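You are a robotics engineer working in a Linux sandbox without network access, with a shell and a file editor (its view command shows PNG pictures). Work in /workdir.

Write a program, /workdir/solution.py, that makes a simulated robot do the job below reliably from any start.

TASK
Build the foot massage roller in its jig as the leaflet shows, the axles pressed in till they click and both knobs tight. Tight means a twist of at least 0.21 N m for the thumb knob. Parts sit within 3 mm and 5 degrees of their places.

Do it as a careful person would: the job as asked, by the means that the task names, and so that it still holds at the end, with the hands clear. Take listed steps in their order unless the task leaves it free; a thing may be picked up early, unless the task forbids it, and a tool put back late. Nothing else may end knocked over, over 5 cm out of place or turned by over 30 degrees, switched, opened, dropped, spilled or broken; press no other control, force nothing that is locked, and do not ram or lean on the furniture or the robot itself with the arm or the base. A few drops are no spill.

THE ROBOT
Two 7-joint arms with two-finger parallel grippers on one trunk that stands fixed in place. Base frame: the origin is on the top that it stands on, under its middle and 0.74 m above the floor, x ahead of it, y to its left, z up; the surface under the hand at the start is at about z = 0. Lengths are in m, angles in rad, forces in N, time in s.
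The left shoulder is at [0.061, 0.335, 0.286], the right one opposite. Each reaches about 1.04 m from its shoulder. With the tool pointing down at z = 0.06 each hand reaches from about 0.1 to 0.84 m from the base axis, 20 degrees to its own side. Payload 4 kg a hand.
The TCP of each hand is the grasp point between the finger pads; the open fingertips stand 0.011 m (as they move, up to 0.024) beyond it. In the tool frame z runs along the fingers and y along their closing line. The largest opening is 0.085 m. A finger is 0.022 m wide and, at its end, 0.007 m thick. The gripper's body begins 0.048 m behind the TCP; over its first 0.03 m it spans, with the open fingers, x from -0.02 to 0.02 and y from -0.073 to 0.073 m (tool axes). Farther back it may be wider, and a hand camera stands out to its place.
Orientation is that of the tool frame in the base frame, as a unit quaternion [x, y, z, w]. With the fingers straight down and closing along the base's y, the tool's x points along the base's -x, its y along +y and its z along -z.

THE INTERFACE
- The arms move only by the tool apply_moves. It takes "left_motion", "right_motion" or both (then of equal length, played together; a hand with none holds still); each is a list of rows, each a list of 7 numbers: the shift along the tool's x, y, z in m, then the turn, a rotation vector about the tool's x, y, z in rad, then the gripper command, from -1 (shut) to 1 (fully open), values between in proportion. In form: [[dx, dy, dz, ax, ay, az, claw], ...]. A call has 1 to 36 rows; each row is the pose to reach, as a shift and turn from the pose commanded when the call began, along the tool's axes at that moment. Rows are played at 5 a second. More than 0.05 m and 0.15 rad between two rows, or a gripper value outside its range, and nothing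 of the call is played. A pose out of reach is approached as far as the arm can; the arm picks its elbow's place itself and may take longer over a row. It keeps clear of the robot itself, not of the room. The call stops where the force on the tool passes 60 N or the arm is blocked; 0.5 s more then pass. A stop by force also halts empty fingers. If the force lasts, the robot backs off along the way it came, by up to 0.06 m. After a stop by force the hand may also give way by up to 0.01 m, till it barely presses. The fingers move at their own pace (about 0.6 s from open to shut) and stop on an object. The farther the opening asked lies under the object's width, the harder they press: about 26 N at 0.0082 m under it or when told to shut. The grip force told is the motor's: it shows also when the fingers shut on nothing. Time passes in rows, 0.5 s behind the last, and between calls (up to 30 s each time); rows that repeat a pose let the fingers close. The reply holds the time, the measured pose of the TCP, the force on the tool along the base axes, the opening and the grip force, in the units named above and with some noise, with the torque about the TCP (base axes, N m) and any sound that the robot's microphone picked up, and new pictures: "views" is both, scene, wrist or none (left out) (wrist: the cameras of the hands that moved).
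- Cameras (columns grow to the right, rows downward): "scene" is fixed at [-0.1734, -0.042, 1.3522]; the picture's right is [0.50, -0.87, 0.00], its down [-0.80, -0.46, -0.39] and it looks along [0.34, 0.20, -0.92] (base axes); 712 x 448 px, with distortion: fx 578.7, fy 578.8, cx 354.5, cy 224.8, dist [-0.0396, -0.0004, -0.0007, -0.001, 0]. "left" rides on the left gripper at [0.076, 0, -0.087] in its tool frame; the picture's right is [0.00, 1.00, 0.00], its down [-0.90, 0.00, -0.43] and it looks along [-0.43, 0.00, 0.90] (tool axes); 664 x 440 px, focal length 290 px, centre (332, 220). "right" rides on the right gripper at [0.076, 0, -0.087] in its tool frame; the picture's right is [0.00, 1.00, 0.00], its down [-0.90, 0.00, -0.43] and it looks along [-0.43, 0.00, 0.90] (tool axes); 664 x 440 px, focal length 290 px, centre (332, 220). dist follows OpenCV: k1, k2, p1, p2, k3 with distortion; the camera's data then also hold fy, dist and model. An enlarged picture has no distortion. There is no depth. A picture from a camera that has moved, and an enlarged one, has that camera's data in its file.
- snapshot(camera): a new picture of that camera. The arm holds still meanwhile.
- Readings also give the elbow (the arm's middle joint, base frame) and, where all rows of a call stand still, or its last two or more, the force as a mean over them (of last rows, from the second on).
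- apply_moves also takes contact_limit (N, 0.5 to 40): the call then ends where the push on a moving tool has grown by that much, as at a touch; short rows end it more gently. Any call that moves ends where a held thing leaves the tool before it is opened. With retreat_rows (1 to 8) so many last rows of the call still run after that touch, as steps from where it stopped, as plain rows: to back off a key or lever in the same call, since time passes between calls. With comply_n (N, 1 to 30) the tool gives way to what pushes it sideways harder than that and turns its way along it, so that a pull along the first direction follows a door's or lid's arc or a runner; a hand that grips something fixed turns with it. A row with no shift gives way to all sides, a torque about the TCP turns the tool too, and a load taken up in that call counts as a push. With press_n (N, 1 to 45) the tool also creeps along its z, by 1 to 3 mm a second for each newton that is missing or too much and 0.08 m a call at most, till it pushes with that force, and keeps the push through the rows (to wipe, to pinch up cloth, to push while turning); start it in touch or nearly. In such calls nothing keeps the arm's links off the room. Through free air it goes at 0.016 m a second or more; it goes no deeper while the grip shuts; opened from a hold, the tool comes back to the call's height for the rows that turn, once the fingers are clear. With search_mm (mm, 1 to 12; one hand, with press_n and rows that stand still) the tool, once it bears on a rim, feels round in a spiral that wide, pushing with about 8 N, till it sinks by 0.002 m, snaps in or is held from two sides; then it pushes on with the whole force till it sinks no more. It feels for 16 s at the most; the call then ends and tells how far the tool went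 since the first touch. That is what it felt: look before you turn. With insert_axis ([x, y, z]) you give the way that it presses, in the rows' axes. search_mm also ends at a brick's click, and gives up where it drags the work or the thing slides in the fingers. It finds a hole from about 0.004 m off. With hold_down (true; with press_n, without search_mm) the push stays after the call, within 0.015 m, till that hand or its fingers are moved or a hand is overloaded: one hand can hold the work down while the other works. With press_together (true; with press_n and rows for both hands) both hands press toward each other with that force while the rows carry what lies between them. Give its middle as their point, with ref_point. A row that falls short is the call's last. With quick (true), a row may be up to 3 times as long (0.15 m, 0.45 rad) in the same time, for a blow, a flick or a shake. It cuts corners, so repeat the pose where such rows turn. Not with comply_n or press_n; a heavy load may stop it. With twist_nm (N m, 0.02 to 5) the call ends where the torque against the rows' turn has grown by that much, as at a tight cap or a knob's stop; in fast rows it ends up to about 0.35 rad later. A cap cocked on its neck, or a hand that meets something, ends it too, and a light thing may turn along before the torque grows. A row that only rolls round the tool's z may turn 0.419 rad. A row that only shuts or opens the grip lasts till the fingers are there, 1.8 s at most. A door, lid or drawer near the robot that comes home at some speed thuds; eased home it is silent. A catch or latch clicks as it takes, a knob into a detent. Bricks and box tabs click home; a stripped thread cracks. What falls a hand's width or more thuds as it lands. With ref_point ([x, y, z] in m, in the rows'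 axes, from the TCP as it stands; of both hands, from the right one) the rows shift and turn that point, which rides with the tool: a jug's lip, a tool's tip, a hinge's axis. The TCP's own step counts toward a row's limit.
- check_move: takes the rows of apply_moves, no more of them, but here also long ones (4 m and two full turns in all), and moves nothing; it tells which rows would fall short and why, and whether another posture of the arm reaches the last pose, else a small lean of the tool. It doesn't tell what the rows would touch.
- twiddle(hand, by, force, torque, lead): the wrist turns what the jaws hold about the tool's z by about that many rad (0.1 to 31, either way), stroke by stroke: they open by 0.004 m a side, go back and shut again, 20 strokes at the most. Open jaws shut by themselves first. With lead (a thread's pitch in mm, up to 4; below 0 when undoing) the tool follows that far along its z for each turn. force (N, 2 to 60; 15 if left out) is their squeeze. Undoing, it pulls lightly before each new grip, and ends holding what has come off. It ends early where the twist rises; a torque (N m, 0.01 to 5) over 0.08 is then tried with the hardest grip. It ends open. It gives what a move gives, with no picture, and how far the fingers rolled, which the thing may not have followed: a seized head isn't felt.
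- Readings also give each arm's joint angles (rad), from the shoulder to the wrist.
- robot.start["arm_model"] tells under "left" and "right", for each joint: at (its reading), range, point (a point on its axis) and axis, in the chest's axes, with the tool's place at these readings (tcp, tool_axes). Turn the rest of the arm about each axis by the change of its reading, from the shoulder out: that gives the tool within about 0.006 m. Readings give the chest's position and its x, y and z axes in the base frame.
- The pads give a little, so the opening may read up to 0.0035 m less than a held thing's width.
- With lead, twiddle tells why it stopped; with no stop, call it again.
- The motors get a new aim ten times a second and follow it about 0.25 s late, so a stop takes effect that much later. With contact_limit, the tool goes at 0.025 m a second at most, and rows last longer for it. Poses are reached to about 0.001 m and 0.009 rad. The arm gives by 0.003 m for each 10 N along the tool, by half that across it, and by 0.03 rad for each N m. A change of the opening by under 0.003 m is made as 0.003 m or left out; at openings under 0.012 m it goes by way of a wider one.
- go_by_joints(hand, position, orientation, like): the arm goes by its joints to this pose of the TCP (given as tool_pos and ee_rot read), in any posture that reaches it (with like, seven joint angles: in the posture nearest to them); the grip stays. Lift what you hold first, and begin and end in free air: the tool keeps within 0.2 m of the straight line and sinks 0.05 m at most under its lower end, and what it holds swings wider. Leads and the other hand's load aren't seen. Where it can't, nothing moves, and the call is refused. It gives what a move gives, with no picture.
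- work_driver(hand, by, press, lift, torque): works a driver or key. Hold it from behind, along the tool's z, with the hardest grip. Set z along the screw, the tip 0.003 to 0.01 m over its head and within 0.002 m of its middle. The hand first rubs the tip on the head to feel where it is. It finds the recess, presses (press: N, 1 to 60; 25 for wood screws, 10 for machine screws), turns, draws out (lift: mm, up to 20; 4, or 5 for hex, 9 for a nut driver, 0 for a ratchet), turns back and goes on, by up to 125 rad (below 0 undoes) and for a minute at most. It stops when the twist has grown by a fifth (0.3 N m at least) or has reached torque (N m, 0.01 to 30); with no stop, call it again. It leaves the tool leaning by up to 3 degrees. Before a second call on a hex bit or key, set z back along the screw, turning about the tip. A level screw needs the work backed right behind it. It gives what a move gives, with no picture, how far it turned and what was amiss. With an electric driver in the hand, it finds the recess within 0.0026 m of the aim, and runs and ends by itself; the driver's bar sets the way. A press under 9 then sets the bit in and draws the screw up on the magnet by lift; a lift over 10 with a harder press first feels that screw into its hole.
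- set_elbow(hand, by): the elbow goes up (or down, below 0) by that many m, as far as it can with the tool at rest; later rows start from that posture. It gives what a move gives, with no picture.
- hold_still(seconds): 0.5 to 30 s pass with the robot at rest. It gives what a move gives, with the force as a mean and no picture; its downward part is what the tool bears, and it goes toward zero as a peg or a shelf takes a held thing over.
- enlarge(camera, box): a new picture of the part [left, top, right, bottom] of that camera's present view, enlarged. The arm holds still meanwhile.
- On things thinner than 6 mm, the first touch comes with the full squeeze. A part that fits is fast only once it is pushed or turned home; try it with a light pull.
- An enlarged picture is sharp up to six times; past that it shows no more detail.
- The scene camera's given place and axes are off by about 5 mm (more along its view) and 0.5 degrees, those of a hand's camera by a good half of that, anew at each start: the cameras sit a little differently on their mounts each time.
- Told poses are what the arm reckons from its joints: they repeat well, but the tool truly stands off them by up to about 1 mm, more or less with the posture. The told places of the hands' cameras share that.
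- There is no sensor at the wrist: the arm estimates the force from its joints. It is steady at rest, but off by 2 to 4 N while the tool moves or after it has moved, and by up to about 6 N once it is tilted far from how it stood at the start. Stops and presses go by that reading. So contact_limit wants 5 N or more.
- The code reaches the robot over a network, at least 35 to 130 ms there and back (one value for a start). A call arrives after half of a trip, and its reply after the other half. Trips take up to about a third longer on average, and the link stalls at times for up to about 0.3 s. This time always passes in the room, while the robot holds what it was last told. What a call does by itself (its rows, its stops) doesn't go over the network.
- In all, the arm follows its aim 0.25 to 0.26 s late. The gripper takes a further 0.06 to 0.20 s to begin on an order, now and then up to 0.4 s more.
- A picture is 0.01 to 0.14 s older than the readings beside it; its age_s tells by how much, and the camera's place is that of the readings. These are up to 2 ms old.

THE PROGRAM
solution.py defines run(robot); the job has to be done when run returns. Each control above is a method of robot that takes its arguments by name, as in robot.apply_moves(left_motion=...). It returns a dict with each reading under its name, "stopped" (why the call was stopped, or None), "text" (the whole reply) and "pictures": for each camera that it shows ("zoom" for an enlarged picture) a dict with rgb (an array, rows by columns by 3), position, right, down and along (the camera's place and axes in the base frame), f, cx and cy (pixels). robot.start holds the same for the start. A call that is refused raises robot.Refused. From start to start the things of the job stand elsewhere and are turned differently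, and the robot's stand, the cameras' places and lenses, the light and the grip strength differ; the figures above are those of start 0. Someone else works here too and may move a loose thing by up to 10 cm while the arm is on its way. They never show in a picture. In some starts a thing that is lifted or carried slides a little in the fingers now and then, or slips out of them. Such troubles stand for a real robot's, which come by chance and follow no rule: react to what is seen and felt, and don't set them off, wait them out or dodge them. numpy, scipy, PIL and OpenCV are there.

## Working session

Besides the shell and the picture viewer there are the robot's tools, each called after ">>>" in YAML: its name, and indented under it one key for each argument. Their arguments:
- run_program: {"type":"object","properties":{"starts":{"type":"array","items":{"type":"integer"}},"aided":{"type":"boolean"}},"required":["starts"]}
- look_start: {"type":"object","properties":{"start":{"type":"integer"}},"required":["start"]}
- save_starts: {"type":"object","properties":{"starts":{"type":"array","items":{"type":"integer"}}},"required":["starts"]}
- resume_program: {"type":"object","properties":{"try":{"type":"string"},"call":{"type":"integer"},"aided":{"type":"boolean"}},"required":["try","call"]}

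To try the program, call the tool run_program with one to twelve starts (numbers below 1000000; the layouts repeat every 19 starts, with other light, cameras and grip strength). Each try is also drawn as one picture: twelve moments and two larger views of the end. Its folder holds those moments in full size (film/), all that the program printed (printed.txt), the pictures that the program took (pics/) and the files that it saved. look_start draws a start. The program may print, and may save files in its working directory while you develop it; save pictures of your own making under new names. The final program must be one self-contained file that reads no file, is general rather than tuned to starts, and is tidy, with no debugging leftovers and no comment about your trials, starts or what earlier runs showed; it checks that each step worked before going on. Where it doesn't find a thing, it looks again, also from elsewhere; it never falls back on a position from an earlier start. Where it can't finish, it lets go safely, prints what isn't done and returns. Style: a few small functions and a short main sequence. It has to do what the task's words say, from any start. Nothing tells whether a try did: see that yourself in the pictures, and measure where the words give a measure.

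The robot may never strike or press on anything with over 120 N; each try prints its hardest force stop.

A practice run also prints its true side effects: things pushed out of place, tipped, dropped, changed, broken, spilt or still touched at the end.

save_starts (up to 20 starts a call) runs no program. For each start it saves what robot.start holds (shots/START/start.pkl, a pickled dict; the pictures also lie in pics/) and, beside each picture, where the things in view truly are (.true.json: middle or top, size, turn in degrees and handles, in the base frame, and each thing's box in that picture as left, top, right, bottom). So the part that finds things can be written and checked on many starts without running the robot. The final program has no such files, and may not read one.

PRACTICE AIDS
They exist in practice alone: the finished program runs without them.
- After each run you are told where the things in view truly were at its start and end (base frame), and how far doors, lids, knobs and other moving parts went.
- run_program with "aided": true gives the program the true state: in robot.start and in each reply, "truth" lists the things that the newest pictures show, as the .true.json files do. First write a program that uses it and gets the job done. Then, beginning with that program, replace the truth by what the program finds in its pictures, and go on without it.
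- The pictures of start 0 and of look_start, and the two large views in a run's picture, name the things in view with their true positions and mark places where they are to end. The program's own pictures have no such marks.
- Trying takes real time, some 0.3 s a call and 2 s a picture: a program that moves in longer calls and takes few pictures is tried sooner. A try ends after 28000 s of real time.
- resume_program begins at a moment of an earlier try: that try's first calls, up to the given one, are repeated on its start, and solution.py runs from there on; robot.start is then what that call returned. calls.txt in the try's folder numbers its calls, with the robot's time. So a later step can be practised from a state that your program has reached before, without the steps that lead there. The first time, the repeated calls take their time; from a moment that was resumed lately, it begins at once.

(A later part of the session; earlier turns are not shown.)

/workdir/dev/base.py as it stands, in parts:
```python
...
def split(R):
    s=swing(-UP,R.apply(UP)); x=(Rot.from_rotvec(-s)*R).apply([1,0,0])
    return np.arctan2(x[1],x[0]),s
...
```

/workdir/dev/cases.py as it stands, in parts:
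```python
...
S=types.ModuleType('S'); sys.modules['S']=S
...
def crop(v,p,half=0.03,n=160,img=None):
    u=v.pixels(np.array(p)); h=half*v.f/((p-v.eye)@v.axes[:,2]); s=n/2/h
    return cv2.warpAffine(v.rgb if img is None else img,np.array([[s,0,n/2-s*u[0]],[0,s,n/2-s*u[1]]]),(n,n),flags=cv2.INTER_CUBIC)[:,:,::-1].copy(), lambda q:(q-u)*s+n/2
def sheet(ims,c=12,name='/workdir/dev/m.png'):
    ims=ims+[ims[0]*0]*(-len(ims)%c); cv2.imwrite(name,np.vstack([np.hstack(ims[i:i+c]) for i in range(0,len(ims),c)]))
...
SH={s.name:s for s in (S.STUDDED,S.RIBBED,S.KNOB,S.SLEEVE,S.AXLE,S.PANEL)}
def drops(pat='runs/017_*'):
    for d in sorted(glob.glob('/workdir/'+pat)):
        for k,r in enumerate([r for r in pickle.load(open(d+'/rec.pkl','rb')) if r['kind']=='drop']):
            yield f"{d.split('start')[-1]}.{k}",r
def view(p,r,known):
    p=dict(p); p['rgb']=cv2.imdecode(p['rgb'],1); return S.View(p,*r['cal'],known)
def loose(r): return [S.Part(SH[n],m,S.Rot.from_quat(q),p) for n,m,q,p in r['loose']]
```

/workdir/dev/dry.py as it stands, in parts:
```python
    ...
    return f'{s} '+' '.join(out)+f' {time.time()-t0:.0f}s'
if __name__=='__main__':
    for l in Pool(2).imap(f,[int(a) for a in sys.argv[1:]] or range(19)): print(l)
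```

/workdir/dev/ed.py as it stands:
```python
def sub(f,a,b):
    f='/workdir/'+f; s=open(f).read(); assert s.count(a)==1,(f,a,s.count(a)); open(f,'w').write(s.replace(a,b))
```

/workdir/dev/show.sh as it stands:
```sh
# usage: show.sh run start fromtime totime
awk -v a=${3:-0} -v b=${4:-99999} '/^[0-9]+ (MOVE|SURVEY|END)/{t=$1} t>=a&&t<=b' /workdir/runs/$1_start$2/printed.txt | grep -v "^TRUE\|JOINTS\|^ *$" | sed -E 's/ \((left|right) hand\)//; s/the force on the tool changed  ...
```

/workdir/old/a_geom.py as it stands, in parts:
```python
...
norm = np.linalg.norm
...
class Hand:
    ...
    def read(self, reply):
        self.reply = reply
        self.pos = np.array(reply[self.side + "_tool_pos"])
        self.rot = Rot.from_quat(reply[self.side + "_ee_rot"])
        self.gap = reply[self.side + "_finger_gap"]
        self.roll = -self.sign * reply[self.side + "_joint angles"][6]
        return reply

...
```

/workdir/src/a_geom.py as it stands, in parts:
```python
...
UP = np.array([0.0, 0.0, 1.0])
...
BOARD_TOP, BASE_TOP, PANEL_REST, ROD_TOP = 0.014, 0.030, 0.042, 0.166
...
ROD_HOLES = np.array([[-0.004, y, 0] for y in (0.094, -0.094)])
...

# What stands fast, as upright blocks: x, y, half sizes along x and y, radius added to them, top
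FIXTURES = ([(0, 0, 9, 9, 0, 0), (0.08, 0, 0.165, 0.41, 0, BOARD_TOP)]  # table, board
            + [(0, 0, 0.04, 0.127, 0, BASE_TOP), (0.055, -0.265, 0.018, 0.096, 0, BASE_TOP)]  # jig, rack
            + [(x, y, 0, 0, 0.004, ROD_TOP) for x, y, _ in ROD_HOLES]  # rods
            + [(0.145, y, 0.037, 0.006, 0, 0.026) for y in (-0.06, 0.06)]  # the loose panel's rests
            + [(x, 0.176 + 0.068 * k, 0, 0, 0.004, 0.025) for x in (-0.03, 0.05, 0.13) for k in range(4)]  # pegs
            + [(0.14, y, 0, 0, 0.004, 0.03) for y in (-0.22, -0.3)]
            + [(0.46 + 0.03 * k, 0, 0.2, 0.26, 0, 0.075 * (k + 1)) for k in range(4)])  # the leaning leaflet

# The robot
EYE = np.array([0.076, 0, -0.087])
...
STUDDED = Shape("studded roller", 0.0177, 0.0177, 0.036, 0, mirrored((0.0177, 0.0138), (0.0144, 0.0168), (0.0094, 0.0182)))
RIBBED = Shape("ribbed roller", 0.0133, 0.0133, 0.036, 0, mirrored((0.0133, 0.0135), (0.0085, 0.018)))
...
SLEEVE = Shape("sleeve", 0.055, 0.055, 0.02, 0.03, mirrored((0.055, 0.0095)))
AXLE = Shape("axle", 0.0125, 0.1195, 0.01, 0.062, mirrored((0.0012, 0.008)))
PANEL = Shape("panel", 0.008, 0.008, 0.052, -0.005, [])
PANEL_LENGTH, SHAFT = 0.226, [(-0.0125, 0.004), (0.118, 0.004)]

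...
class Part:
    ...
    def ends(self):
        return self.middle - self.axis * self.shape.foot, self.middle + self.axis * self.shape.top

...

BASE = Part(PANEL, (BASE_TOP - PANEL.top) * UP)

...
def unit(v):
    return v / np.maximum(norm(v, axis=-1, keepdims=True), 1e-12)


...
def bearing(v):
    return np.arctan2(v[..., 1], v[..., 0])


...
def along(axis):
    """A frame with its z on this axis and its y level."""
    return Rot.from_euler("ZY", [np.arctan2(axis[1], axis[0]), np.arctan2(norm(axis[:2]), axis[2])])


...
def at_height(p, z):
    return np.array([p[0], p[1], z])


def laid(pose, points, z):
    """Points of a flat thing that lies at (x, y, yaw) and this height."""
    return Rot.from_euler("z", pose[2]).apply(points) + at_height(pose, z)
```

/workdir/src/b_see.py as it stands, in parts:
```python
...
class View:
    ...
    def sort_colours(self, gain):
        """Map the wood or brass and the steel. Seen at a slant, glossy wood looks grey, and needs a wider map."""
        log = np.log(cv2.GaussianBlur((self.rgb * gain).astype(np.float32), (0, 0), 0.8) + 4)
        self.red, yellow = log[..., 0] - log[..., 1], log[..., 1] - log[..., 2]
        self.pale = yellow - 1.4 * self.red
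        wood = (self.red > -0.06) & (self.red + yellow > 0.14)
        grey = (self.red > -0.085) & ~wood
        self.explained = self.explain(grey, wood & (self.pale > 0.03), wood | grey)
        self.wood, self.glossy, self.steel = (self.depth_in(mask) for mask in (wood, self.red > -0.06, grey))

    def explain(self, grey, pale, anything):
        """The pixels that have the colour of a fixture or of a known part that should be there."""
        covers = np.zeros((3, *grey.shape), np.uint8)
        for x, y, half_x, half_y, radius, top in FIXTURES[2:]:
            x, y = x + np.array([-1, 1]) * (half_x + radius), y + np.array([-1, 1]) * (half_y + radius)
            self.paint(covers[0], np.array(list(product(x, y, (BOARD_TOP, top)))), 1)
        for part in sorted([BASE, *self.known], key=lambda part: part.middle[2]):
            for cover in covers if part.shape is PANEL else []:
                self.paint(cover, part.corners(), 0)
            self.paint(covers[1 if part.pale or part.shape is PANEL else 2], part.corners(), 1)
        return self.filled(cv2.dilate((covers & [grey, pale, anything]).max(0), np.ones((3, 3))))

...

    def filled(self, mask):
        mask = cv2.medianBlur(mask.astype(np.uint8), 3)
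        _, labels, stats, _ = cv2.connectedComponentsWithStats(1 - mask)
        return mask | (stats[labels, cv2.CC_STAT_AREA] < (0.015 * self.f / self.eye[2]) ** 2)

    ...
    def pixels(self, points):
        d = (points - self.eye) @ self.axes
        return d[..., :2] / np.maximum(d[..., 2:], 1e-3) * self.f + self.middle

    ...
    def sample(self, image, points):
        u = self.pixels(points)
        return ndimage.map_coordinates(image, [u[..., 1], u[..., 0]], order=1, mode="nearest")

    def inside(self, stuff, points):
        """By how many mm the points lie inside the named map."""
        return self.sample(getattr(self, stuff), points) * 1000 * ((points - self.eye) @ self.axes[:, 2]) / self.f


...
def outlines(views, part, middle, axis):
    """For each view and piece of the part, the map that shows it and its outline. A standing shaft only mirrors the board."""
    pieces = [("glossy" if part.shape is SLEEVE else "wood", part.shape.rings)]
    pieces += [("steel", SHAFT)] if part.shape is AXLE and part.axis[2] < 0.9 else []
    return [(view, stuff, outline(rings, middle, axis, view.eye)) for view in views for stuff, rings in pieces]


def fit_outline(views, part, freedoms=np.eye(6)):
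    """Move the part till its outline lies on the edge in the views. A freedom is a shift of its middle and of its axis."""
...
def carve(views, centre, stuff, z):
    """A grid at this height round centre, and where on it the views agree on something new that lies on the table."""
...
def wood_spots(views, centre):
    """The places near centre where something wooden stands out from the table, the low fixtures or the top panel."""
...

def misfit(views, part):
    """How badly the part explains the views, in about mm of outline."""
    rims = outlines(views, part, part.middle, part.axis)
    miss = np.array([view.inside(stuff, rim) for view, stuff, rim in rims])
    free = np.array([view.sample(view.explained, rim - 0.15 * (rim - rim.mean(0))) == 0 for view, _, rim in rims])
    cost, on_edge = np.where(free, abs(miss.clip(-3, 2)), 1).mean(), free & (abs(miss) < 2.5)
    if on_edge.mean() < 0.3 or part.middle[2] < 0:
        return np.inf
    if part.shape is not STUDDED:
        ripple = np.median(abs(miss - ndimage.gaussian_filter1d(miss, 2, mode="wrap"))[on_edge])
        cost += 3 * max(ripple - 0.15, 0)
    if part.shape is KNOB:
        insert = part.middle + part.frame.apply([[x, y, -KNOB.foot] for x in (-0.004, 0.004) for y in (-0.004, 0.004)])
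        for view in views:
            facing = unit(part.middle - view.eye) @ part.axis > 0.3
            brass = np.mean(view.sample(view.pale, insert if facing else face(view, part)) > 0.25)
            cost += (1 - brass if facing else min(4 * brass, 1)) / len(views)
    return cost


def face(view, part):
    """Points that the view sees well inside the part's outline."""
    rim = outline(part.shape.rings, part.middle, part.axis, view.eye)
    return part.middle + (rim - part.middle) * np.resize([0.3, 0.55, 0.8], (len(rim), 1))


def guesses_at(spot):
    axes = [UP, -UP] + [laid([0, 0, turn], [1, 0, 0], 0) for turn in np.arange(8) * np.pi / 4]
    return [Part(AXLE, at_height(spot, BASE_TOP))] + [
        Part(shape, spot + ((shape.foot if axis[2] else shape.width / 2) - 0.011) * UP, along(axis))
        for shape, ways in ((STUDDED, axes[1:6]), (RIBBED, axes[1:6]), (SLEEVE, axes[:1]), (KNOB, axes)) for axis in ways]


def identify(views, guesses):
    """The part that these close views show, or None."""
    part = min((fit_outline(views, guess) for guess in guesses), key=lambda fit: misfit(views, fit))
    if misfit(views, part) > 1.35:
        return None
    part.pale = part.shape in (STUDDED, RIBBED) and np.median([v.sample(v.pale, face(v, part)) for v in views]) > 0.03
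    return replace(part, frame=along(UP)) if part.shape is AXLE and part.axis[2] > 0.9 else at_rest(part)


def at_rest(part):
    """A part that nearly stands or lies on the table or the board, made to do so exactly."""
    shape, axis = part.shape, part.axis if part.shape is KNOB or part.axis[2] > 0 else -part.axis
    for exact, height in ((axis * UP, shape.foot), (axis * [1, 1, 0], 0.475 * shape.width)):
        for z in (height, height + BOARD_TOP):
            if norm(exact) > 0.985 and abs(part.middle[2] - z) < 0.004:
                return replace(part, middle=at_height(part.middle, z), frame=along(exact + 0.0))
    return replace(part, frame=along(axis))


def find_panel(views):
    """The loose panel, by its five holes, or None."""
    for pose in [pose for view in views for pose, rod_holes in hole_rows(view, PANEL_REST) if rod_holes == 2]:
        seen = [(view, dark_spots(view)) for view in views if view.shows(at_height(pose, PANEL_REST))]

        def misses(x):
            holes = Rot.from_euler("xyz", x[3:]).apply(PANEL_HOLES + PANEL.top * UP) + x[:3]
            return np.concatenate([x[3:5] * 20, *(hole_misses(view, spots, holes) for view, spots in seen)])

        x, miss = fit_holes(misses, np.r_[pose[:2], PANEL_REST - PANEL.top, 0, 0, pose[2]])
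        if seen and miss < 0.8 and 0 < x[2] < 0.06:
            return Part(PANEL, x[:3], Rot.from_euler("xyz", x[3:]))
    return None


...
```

View /workdir/dev/m.png

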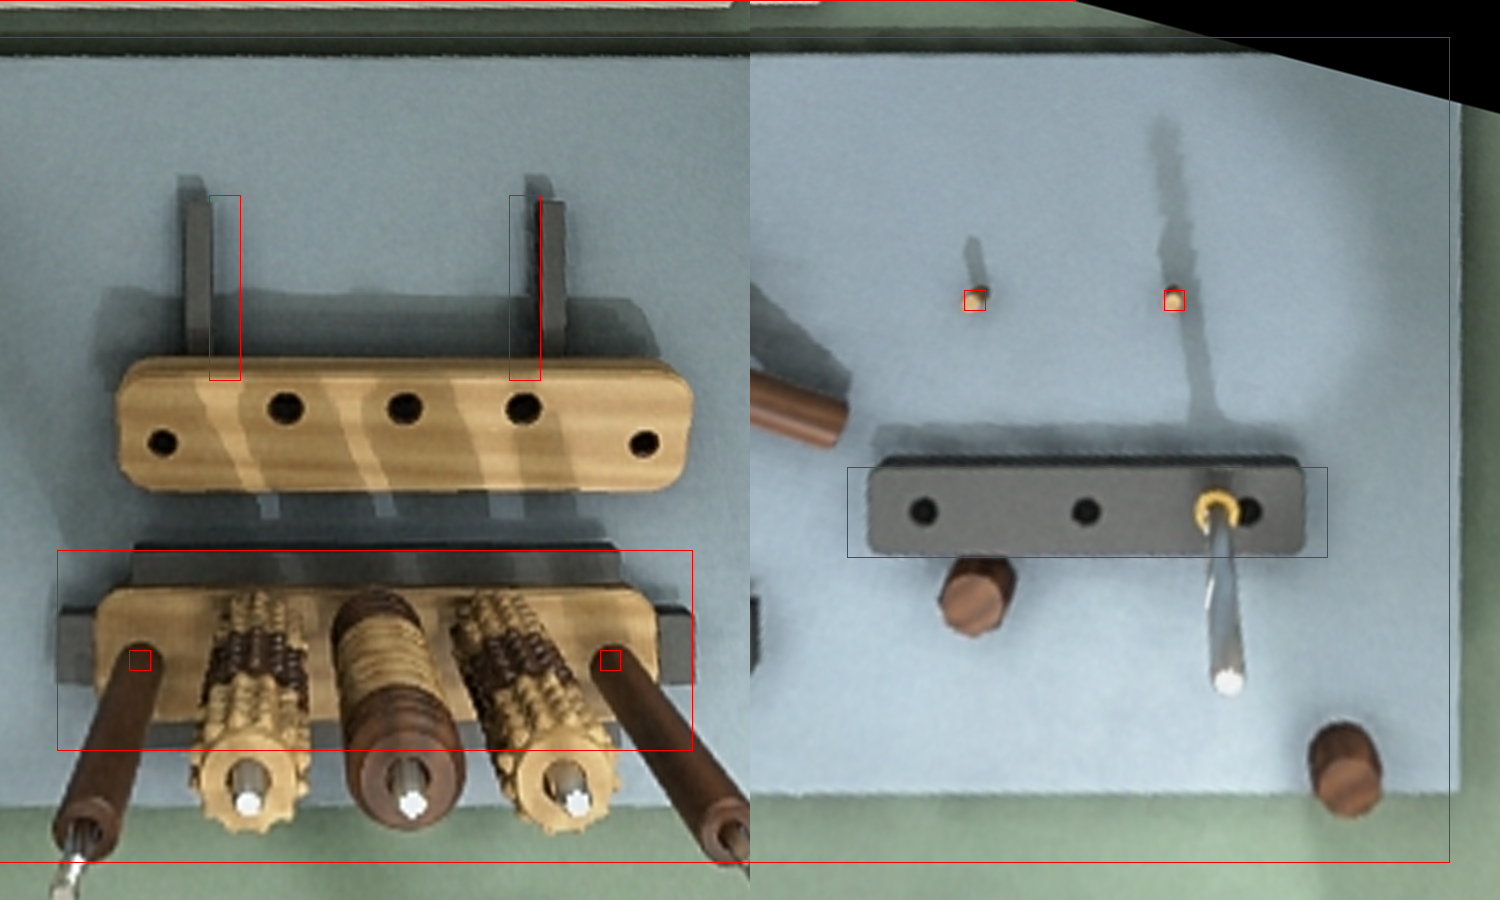

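```bash
cd /workdir/dev; python - <<'E'
from ed import sub
f='src/a_geom.py'
s=open('/workdir/'+f).read()
a=s.index('# What stands fast'); b=s.index('# The robot')
s=s[:a]+'''# What stands fast, as upright blocks: x, y, half sizes along x and y, radius added to them, top
FLOORS = [(0, 0, 9, 9, 0, 0), (0.085, 0, 0.155, 0.42, 0, BOARD_TOP)]
HOLDERS = ([(0, 0, 0.04, 0.096, 0, 0.026), (0, 0, 0.015, 0.127, 0, 0.026), (0.055, -0.265, 0.018, 0.088, 0, 0.03)]  # jig, rack
           + [(0.145, y, 0.036, 0.005, 0, 0.026) for y in (-0.071, 0.071)])  # the loose panel's rests
POSTS = ([(x, y, 0, 0, 0.004, ROD_TOP) for x, y, _ in ROD_HOLES] + [(0.14, y, 0, 0, 0.004, 0.03) for y in (-0.22, -0.3)]
         + [(x, 0.176 + 0.068 * k, 0, 0, 0.004, 0.025) for x in (-0.03, 0.05, 0.13) for k in range(4)])
LEAFLET = [(0.455 + 0.03 * k, 0, 0.2, 0.26, 0, 0.075 * (k + 1)) for k in range(4)]

'''+s[b:]
open('/workdir/'+f,'w').write(s)
f='src/b_see.py'
s=open('/workdir/'+f).read()
a=s.index('    def explain('); b=s.index('    def filled(')
s=s[:a]+'''    def explain(self, grey, pale, ground):
        """The pixels that have the colour of a fixture or of a known part that should be there."""
        things = [(box(block), grey, False) for block in HOLDERS] + [(box(block), True, False) for block in POSTS + LEAFLET]
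        things += [(part.corners(), pale if part.pale else ~ground, part.shape is PANEL) for part in self.known]
        explained = np.zeros(grey.shape, np.uint8)
        for corners, colour, hides in sorted(things, key=lambda thing: thing[0][:, 2].max()):
            cover = cv2.fillConvexPoly(0 * explained, cv2.convexHull(self.pixels(corners).round().astype(np.int32)), 1)
            explained = explained & ~(cover * hides) | cover & colour
        return self.filled(cv2.dilate(explained, np.ones((3, 3))))

'''+s[b:]
s=s.replace("wood & (self.pale > 0.03), wood | grey)","wood & (self.pale > 0.03), ~(wood | grey))")
s=s.replace('''def misfit(views''','''def fallen_guesses(views, centre, shape):
    """The likeliest places of a sleeve or an axle that lies near centre, each as a list of guesses."""
    stuff, radius = ("steel", 3) if shape is AXLE else ("glossy", 9)
    points = np.vstack([grid[solid & on_table] for grid, solid, on_table in
                        (carve(views, centre, stuff, z) for z in np.arange(0.007, 0.06, 0.0065))])
    if len(points) < 30:
        return []
    a, b = np.random.default_rng(0).choice(points, (2, 50000))
    a, b = (p[abs(norm(a - b, axis=1) - 0.08) < 0.04] for p in (a, b))
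    middles, axes = (a + b) / 2, unit(a - b)
    lines = middles[:, None] + axes[:, None] * np.linspace(-0.05, 0.05, 11)[:, None]
    cost, found = sum(abs(view.inside(stuff, lines) / radius - 1).clip(0, 2).mean(1) for view in views) / len(views), []
    while len(found) < 3 and cost.min(initial=1) < 0.85:
        middle, axis = middles[cost.argmin()], axes[cost.argmin()]
        found.append([Part(shape, middle - way * (shape.top - shape.foot) / 2, along(way)) for way in (axis, -axis)])
        cost[norm(middles - middle, axis=1) < 0.05] = 1
    return found


def misfit(views''')
s=s.replace('Part(PANEL, x[:3], Rot.from_euler("xyz", x[3:]))','Part(PANEL, x[:3], Rot.from_euler("xyz", x[3:]), True)')
open('/workdir/'+f,'w').write(s)
sub('src/a_geom.py',"BASE = Part(PANEL, (BASE_TOP - PANEL.top) * UP)","BASE = Part(PANEL, (BASE_TOP - PANEL.top) * UP, pale=True)")
sub('src/a_geom.py','''def laid(''','''def box(block):
    """The corners of the box round a block."""
    middle, half = np.array(block[:2]), np.array(block[2:4]) + block[4]
    return np.array(list(product(*zip(middle - half, middle + half), (BOARD_TOP, block[5]))))


def laid(''')
E
cat > t21.py <<'E'
from cases import *
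from multiprocessing import Pool
def f(d):
    out=[]; extra=[]; res=[]
    for n,r in drops(d):
        sh=SH[r['shape']]; known=[S.BASE]+loose(r)+extra; t0=time.time()
        W=[view(p,r,known) for p in r['wide']]; Z=[view(p,r,known) for p in r['zoom']]
        c=r['it']['c'] if r['it'] else None; part=None; mid=lambda p:sum(p.ends())/2
        if sh is S.PANEL: part=S.find_panel(W); G=[]; info=''
        else:
            G=[(s,S.guesses_at(s)) for s in S.wood_spots(W,r['centre'])]; ns=len(G)
            if sh in (S.AXLE,S.SLEEVE): G=[(mid(g[0]),g) for g in S.fallen_guesses(W,r['centre'],sh)]+G
            info=f'spots {ns} rods {len(G)-ns}'
            for k,(s,g) in enumerate(G):
                if c is not None and np.linalg.norm((s-c)[:2])<0.03 and len(Z)>1:
                    part=S.identify(Z,g); info+=f' k{k} d{np.linalg.norm(s-c)*1000:.0f}'
                    if part: info+=f' mis {S.misfit(Z,part):.2f}'; break
        if part: extra.append(part); res.append((n,part.shape.name,part.middle,part.frame.as_quat(),part.pale))
        out.append(f"{n} {sh.name[:7]} {c if c is None else (c*1000).round()} t{r['it'] and r['it']['tilt']} {info} "+(f"-> {part.shape.name[:7]*(part.shape is not sh)} {(1000*(mid(part)-(c if c is not None else 0))).round(1)} t{np.degrees(np.arccos(part.axis[2])):.0f}" if part else 'MISSED'))
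    return out,res
if __name__=='__main__':
    R=[]
    for o,res in Pool(2).imap(f,['runs/'+d.split('/')[-1] for d in sorted(glob.glob('/workdir/runs/'+(sys.argv[1] if len(sys.argv)>1 else '017_*')))]): print('\n'.join(o).replace('  ',' ').replace('  ',' ')); R+=res
    pickle.dump(R,open('found.pkl','wb'))
E
time python t21.py
```

```text
80.0 axle [ 55. -31. 21.] t91 spots 0 rods 1 k0 d3 mis 1.47 -> [ -1.9 -108.  3.4] t89
80.1 sleeve [ 147. -187. 23.] t90 spots 3 rods 2 k0 d4 mis 0.65 -> [-1. -1.5 0.5] t90
80.2 axle [ 113. -308. 29.] t99 spots 0 rods 3 k2 d13 mis inf -> [-87.8 58.4 18.1] t81
80.3 knob None tNone spots 1 rods 0 MISSED
80.4 sleeve [ 89. -211. 69.] t0 spots 2 rods 3 k0 d33 mis 0.88 -> [ -1.2 -0.9 -20.3] t2
80.5 axle [ -7. -144. 21.] t91 spots 1 rods 3 k1 d1 mis inf -> [102.1 -30.7 3.7] t89
80.6 panel [145. 1. 34.] t0 -> [-0.6 -0.9 0.1] t0
80.7 studded [60. 94. 32.] t0 spots 1 rods 0 k0 d13 mis 0.58 -> [-0. -0.5 -0.3] t0
80.8 ribbed [96. 81. 31.] t90 spots 1 rods 0 k0 d13 mis 0.85 -> [ 1.4 -0.8 -0.5] t13
81.0 axle [ 64. -59. 21.] t91 spots 0 rods 1 k0 d9 mis 1.56 -> [ -11.7 -106.4 5.3] t88
81.1 sleeve [ 63. -35. 36.] t84 spots 3 rods 3 k0 d6 mis 0.50 -> [0.5 0.7 1.4] t84
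81.2 axle [ 62. -83. 36.] t75 spots 0 rods 2 k1 d20 MISSED
81.3 knob [ 92. -210. 25.] t180 spots 1 rods 0 k0 d23 mis 1.51 -> [ 1.3 -0.7 0. ] t180
81.4 sleeve [ 140. -301. 69.] t0 spots 0 rods 3 MISSED
81.5 axle [ -2. -69. 35.] t90 spots 1 rods 1 MISSED
81.6 panel [131. -9. 34.] t19 -> [-0.2 0.8 0.7] t17
81.7 studded [ 86. 118. 31.] t90 spots 1 rods 0 k0 d12 mis 0.97 -> [ 0.1 -0.1 0.1] t90
81.8 ribbed [106. 66. 45.] t19 spots 1 rods 0 k0 d13 mis 0.74 -> [0.4 2. 0.2] t8
84.0 axle [100. 7. 21.] t91 spots 1 rods 2 k0 d6 mis 1.14 -> [ 21.6 -105.  3.4] t89
84.1 sleeve [ 55. -47. 34.] t79 spots 1 rods 3 k0 d6 mis 0.47 -> [ 0.4 -0.5 0.7] t80
84.2 axle [ 86. -13. 30.] t100 spots 0 rods 2 k1 d19 mis inf -> [ -9.1 -42.1 98.9] t18
84.3 knob None tNone spots 1 rods 0 MISSED
84.4 sleeve [ 69. -121. 23.] t90 spots 4 rods 3 k0 d4 mis 0.67 -> [-0.3 -0.7 0.5] t90
84.5 axle [ 23. -130. 37.] t92 spots 1 rods 3 k2 d9 mis 1.56 -> [ 90.1 -57.1 4.4] t89
84.6 panel [33. 3. 51.] t16 -> [-0.1 0. 0.2] t17
84.7 studded [119. 150. 32.] t180 spots 1 rods 0 k0 d13 mis 0.64 -> [ 0.1 -0.5 -0.3] t0
84.8 ribbed [ 95. 103. 31.] t90 spots 1 rods 0 k0 d13 mis 0.51 -> [ 0. -0.8 0.1] t90
85.0 axle [ 140. -127. 21.] t91 spots 0 rods 2 k0 d7 mis 1.08 -> [-93.5 50.8 4.4] t90
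85.1 sleeve [ 73. -133. 23.] t90 spots 2 rods 3 k0 d10 mis 0.67 -> [ 0.4 -0.1 0.5] t90
85.2 axle [ 68. -36. 21.] t91 spots 0 rods 3 k0 d12 mis inf -> [ -35.3 -101.6 5.5] t88
85.3 knob None tNone spots 1 rods 0 MISSED
85.4 sleeve [ 84. -131. 23.] t90 spots 6 rods 3 MISSED
85.5 axle [70. -3. 21.] t91 spots 2 rods 3 k0 d27 k2 d30 MISSED
85.6 panel [143. -2. 34.] t0 -> [-0. -1. 1.1] t0
85.7 studded [ 79. 122. 32.] t0 spots 2 rods 0 k1 d13 mis 0.73 -> [ 0.5 -0.8 -0.3] t0
85.8 ribbed [85. 58. 34.] t150 spots 1 rods 0 k0 d15 mis 0.43 -> [ 0.3 -0.3 1.9] t28
88.0 axle [83. 17. 20.] t91 spots 0 rods 3 k0 d6 mis 0.79 -> [ 56.6 -91.6 6.9] t88
88.1 sleeve [17. 7. 39.] t90 spots 2 rods 3 k0 d1 mis 0.42 -> [-1.2 0.6 0.1] t90
88.2 axle [-67. 23. 23.] t106 spots 0 rods 2 MISSED
88.3 knob None tNone spots 1 rods 0 MISSED
88.4 sleeve [ 112. -119. 45.] t67 spots 3 rods 3 k5 d7 mis 1.29 -> knob [5.6 7.1 5.7] t74
88.5 axle [ 60. -316. 96.] t0 spots 2 rods 1 MISSED
88.6 panel [146. -1. 34.] t0 -> [-0.8 0.3 0.3] t0
88.7 studded [ 51. 127. 32.] t0 spots 1 rods 0 k0 d13 mis 0.79 -> [-1.3 0.3 -0.3] t0
88.8 ribbed [93. 58. 31.] t90 spots 1 rods 0 k0 d12 mis 0.67 -> [-0.9 0.3 0.1] t90
89.0 axle [ 55. -200. 85.] t0 spots 0 rods 2 MISSED
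89.1 sleeve [82. 14. 23.] t90 spots 2 rods 3 k0 d4 mis 0.70 -> [-0. 0.3 0.5] t90
89.2 axle [ 75. -34. 21.] t91 spots 0 rods 2 k0 d14 mis 1.47 -> [ 25.8 -103.9 2.1] t90
89.3 knob None tNone spots 0 rods 0 MISSED
89.4 sleeve [ 141. -300. 69.] t0 spots 2 rods 3 k3 d22 mis 0.51 -> [-0. 0.3 0. ] t0
89.5 axle [ 136. -209. 21.] t91 spots 0 rods 3 k0 d6 mis 1.23 -> [-49.4 -94.7 4.6] t89
89.6 panel [142. 0. 34.] t0 -> [-0.1 -0.3 -0.7] t0
89.7 studded [ 66. 125. 32.] t0 spots 1 rods 0 k0 d13 mis 0.62 -> [-0.3 0.3 -0.3] t0
89.8 ribbed [82. 94. 32.] t90 spots 1 rods 0 k0 d14 mis 0.70 -> [ 0.5 -0.2 -0.9] t90
91.0 axle [ 93. -71. 21.] t91 spots 0 rods 3 k0 d9 mis 1.58 -> [ 15.4 -105.2 4.1] t88
91.1 sleeve [90. 31. 41.] t71 spots 2 rods 3 k0 d27 mis 0.68 -> [-18.9 -11.4 -6.2] t71
91.2 axle [ 50. -159. 31.] t101 spots 0 rods 3 k2 d5 mis 1.43 -> [ -31.2 -100.4 23. ] t79
91.3 knob [ 40. -72. 38.] t13 spots 2 rods 0 k0 d19 mis 0.26 -> [-0.6 -0.9 1.5] t16
91.4 sleeve [ 127. -124. 24.] t90 spots 2 rods 3 k0 d3 mis 0.76 -> [-1.3 -0.9 -0.5] t90
91.5 axle [ 71. -97. 29.] t99 spots 0 rods 3 k0 d26 mis inf -> [ -43.4 -136.7 3.5] t88
91.6 panel [110. -4. 40.] t0 -> [-1. -1. 0.7] t0
91.7 studded [60. 84. 31.] t90 spots 1 rods 0 k0 d12 mis 0.69 -> [-0.9 -1.2 0.1] t90
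91.8 ribbed [50. 21. 43.] t13 spots 0 rods 0 MISSED
92.0 axle [109. 93. 21.] t91 spots 0 rods 2 k0 d6 mis 1.74 -> [ -26.1 -103. -2.2] t90
92.1 sleeve [ 84. 137. 23.] t90 spots 2 rods 3 k0 d3 mis 0.70 -> [-0.8 -0.5 0.5] t90
92.2 axle [80. 10. 21.] t91 spots 0 rods 3 MISSED
92.3 knob [-182. -91. 11.] t180 spots 1 rods 0 k0 d8 mis 0.60 -> [-0.7 -0.1 0. ] t180
92.4 sleeve [ 72. -146. 23.] t90 spots 3 rods 3 k0 d4 mis 0.65 -> [-0.7 0. 0.5] t90
92.5 axle [ 112. -163. 40.] t84 spots 0 rods 2 k0 d7 mis 0.81 -> [-1.3 1.4 1.8] t86
92.6 panel [78. 0. 38.] t3 -> [-0.7 0.3 -1.3] t1
92.7 studded [-93. 184. 17.] t90 spots 1 rods 0 k0 d2 mis 0.53 -> [-1.4 0.8 0.1] t90
92.8 ribbed [35. 58. 42.] t16 spots 0 rods 0 MISSED
93.0 axle [111. -23. 43.] t67 spots 0 rods 2 k0 d9 mis 0.87 -> [ 1. -2. -3.7] t72
93.1 sleeve [71. 22. 69.] t0 spots 1 rods 3 k2 d33 mis 0.97 -> [ -0. -1.3 -14. ] t0
93.2 axle [ 47. -45. 30.] t81 spots 0 rods 1 k0 d23 mis 1.26 -> [ 6.5 -3.9 9. ] t65
93.3 knob None tNone spots 0 rods 0 MISSED
93.4 sleeve [ 63. -103. 33.] t80 spots 2 rods 3 k0 d11 mis 0.88 -> [-3.6 -2.8 6.7] t69
93.5 axle [-182. -206. 7.] t91 spots 0 rods 3 k0 d12 mis 1.82 -> [-43.9 -98.9 -2.2] t90
93.6 panel [146. 1. 34.] t0 -> [-1.5 -0.6 -1.3] t0
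93.7 studded [ 24. 165. 31.] t90 spots 1 rods 0 k0 d12 mis 1.12 -> [ 0.7 -0.6 0.7] t0
93.8 ribbed [169. 333. 27.] t0 spots 10 rods 0 k0 d8 mis 0.46 -> [ 0.5 -0.9 0.3] t0
94.0 axle [58. -8. 21.] t91 spots 0 rods 3 k0 d11 mis 1.64 -> [ -0.1 -105.2 -2.2] t90
94.1 sleeve [ 82. 115. 23.] t90 spots 4 rods 3 k0 d4 mis 0.65 -> [-0.1 -0.1 0.5] t90
94.2 axle [ 126. -162. 21.] t91 spots 0 rods 3 k0 d7 mis 1.56 -> [ 7. -104.6 -2.2] t90
94.3 sleeve [ 30. -116. 69.] t0 spots 2 rods 3 k2 d39 mis 0.91 -> [ -0.4 1.6 -29.8] t2
94.4 axle [ 50. -49. 29.] t82 spots 0 rods 3 MISSED
94.5 panel [52. 6. 38.] t21 -> [ 1. 2.2 -0.9] t20
94.6 studded [-137. 115. 17.] t90 spots 1 rods 0 k0 d2 mis 0.39 -> [-0.2 -0.3 0.1] t90
94.7 ribbed [143. 39. 27.] t180 spots 2 rods 0 k0 d8 mis 0.27 -> [-0.3 -0.5 0.3] t0
real	1m35.685s
user	2m55.560s
sys	0m0.828s
```

```bash
cd /workdir/dev; python - <<'E'
from ed import sub
f='src/b_see.py'
s=open('/workdir/'+f).read()
a=s.index('def identify('); b=s.index('def find_panel(')
s=s[:a]+'''def identify(views, guesses):
    """The misfit of the part that best explains these close views, and that part."""
    part = min((fit_outline(views, guess) for guess in guesses), key=lambda fit: misfit(views, fit))
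    part = fit_outline(views, part)
    part.pale = part.shape in (STUDDED, RIBBED) and np.median([v.sample(v.pale, face(v, part)) for v in views]) > 0.03
    return misfit(views, part), at_rest(part)


def at_rest(part):
    """A part that nearly stands or lies on the table or the board, made to do so exactly."""
    shape, axis = part.shape, -part.axis if part.shape in REVERSIBLE and part.axis[2] < 0 else part.axis
    if shape is AXLE and axis[2] > 0.9:
        return replace(part, frame=along(UP))
    for floor in (at_height(part.middle, 0), at_height(part.middle, BOARD_TOP)):
        for exact in (Part(shape, floor + shape.foot * UP, along(axis * UP + 0.0)), lying(shape, floor, bearing(axis))):
            if norm(exact.axis - axis) < min(0.17, 0.006 / shape.top) and norm(exact.middle - part.middle) < 0.004:
                return replace(exact, pale=part.pale)
    return replace(part, frame=along(axis))


'''+s[b:]
open('/workdir/'+f,'w').write(s)
sub('src/a_geom.py','''def box(''','''def lying(shape, floor, heading):
    """A part on its side over this point of a floor. An axle rests on its collar and its tip."""
    axis = laid([0, 0, heading], [1, 0, 0], -0.025 * (shape is AXLE))
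    return Part(shape, floor + max(0.475 * shape.width, 0.008) * UP, along(axis))


def box(''')
sub('src/a_geom.py','PANEL_LENGTH, SHAFT','REVERSIBLE = (STUDDED, RIBBED, SLEEVE)\nPANEL_LENGTH, SHAFT')
E
cat > t21.py <<'E'
from cases import *
from multiprocessing import Pool
def f(d):
    out=[]; extra=[]; res=[]; ims=[]
    for n,r in drops(d):
        sh=SH[r['shape']]; known=[S.BASE]+loose(r)+extra; t0=time.time()
        W=[view(p,r,known) for p in r['wide']]; Z=[view(p,r,known) for p in r['zoom']]
        c=r['it']['c'] if r['it'] else None; part=None; mid=lambda p:sum(p.ends())/2; m=0
        if c is None:
            extra+=[S.Part(S.KNOB,s+[0,0,0.006]) for s in S.wood_spots(W,r['centre'])]; continue
        if sh is S.PANEL: part=S.find_panel(W); G=[]; info=''
        else:
            G=[(s,S.guesses_at(s)) for s in S.wood_spots(W,r['centre'])]; ns=len(G)
            if sh in (S.AXLE,S.SLEEVE): G=[(mid(g[0]),g) for g in S.fallen_guesses(W,r['centre'],sh)]+G
            info=f'spots {ns} rods {len(G)-ns}'
            F=[(*S.identify(Z,g),k) for k,(s,g) in enumerate(G) if np.linalg.norm((s-c)[:2])<0.04 and len(Z)>1]
            if F: m,part,k=min(F,key=lambda f:f[0]); info+=f' k{k} mis {m:.2f}'
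        tilt=part and np.degrees(np.arccos(part.axis[2])); tt=r['it']['tilt']; tt=min(tt,180-tt) if sh in S.REVERSIBLE else tt
        ok=part and m<1.35 and part.shape is sh and np.linalg.norm(mid(part)-c)<0.0035 and abs(tilt-tt)<(3 if sh.top>0.03 else 7)
        if part and m<1.35: extra.append(part)
        if ok: res.append((n,part.shape.name,part.middle,part.frame.as_quat(),part.pale)); out.append(f'ok {n} {sh.name[:2]} {m:.2f}'); continue
        out.append(f"{n} {sh.name[:7]} {(c*1000).round()} t{tt} {info} "+(f"-> {part.shape.name[:7]*(part.shape is not sh)} {(1000*(mid(part)-c)).round(1)} t{tilt:.0f}" if part else 'MISSED'))
        for v in (Z[0],Z[2%len(Z)],W[1]):
            im=v.rgb.copy(); im[v.explained>0]//=3; im[(v.steel if sh is S.AXLE else v.glossy if sh is S.SLEEVE else v.wood)>0.3]|=np.uint8([128,0,128])
            im,tf=crop(v,c,0.08 if sh.top>0.03 else 0.04,170,im)
            if part and sh is not S.PANEL:
                for _,_,rim in S.outlines([v],part,part.middle,part.axis): cv2.polylines(im,[tf(v.pixels(rim)).round().astype(np.int32)],True,(0,255,0))
            cv2.putText(im,n,(2,12),0,0.45,(0,0,255),1); ims.append(im)
    return out,res,ims
if __name__=='__main__':
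    R=[];I=[];O=[]
    for o,res,ims in Pool(2).imap(f,['runs/'+d.split('/')[-1] for d in sorted(glob.glob('/workdir/runs/'+(sys.argv[1] if len(sys.argv)>1 else '017_*')))]): O+=o; R+=res; I+=ims
    print('; '.join(o[3:] for o in O if o[:2]=='ok')); print('\n'.join(o for o in O if o[:2]!='ok').replace('  ',' ').replace('  ',' '))
    pickle.dump(R,open('found.pkl','wb')); sheet(I,9)
E
time python t21.py
```

```text
80.0 ax 0.51; 80.1 sl 0.63; 80.2 ax 0.64; 80.4 sl 0.59; 80.5 ax 0.55; 80.6 pa 0.00; 80.7 st 0.58; 81.0 ax 0.58; 81.3 kn 1.28; 81.6 pa 0.00; 81.7 st 0.94; 81.8 ri 0.67; 84.0 ax 0.56; 84.4 sl 0.63; 84.5 ax 0.67; 84.6 pa 0.00; 84.7 st 0.63; 84.8 ri 0.47; 85.0 ax 0.60; 85.1 sl 0.57; 85.2 ax 0.80; 85.6 pa 0.00; 85.7 st 0.68; 85.8 ri 0.49; 88.0 ax 0.51; 88.1 sl 0.35; 88.6 pa 0.00; 88.7 st 0.76; 88.8 ri 0.53; 89.1 sl 0.70; 89.2 ax 0.51; 89.4 sl 0.48; 89.5 ax 0.50; 89.6 pa 0.00; 89.7 st 0.62; 89.8 ri 0.61; 91.0 ax 0.61; 91.2 ax 0.63; 91.3 kn 0.26; 91.6 pa 0.00; 91.7 st 0.59; 92.0 ax 0.54; 92.1 sl 0.57; 92.2 ax 0.62; 92.3 kn 0.58; 92.4 sl 0.65; 92.5 ax 0.60; 92.6 pa 0.00; 92.7 st 0.41; 93.0 ax 0.75; 93.1 sl 0.58; 93.5 ax 0.62; 93.6 pa 0.00; 93.8 ri 0.39; 94.0 ax 0.58; 94.1 sl 0.62; 94.2 ax 0.64; 94.3 sl 0.52; 94.5 pa 0.00; 94.6 st 0.42; 94.7 ri 0.25
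80.8 ribbed [96. 81. 31.] t90 spots 1 rods 0 k0 mis 0.83 -> [ 0.9 -0.8 -0.7] t14
81.1 sleeve [ 63. -35. 36.] t84 spots 3 rods 3 k1 mis 0.75 -> [9.4 0.2 0.5] t84
81.2 axle [ 62. -83. 36.] t75 spots 0 rods 0 MISSED
81.4 sleeve [ 140. -301. 69.] t0 spots 0 rods 3 MISSED
81.5 axle [ -2. -69. 35.] t90 spots 1 rods 1 MISSED
84.1 sleeve [ 55. -47. 34.] t79 spots 1 rods 3 k0 mis 0.77 -> [19.2 -6.4 -2.9] t80
84.2 axle [ 86. -13. 30.] t100 spots 0 rods 2 k0 mis 0.99 -> [-7.4 13.2 0.6] t101
85.4 sleeve [ 84. -131. 23.] t90 spots 5 rods 3 MISSED
85.5 axle [70. -3. 21.] t91 spots 2 rods 1 k0 mis 0.87 -> [ 1.4 -0. 8. ] t97
88.2 axle [-67. 23. 23.] t106 spots 0 rods 1 MISSED
88.4 sleeve [ 112. -119. 45.] t67 spots 2 rods 3 k3 mis 1.28 -> axle [-22.9 -41.1 39.2] t0
88.5 axle [ 60. -316. 96.] t0 spots 1 rods 0 MISSED
89.0 axle [ 55. -200. 85.] t0 spots 0 rods 2 MISSED
91.1 sleeve [90. 31. 41.] t71 spots 2 rods 3 k0 mis 0.68 -> [-9.4 -5.9 -2.5] t71
91.4 sleeve [ 127. -124. 24.] t90 spots 1 rods 3 k0 mis 1.03 -> [ 3.1 -2. 19.8] t65
91.5 axle [ 71. -97. 29.] t99 spots 0 rods 3 k0 mis 1.06 -> [-22.3 17.9 -8.3] t85
91.8 ribbed [50. 21. 43.] t13 spots 0 rods 0 MISSED
92.8 ribbed [35. 58. 42.] t16 spots 0 rods 0 MISSED
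93.2 axle [ 47. -45. 30.] t81 spots 0 rods 1 k0 mis 1.29 -> [ 18.6 -20.7 -5.7] t110
93.4 sleeve [ 63. -103. 33.] t80 spots 2 rods 3 k0 mis 0.90 -> [-3.3 -2.4 6.1] t70
93.7 studded [ 24. 165. 31.] t90 spots 1 rods 0 k0 mis 1.08 -> [ 0.6 -0.7 0.7] t0
94.4 axle [ 50. -49. 29.] t82 spots 0 rods 2 k0 mis 1.18 -> [24.9 11.6 -8.3] t91
real	2m0.044s
user	3m39.707s
sys	0m0.688s
```

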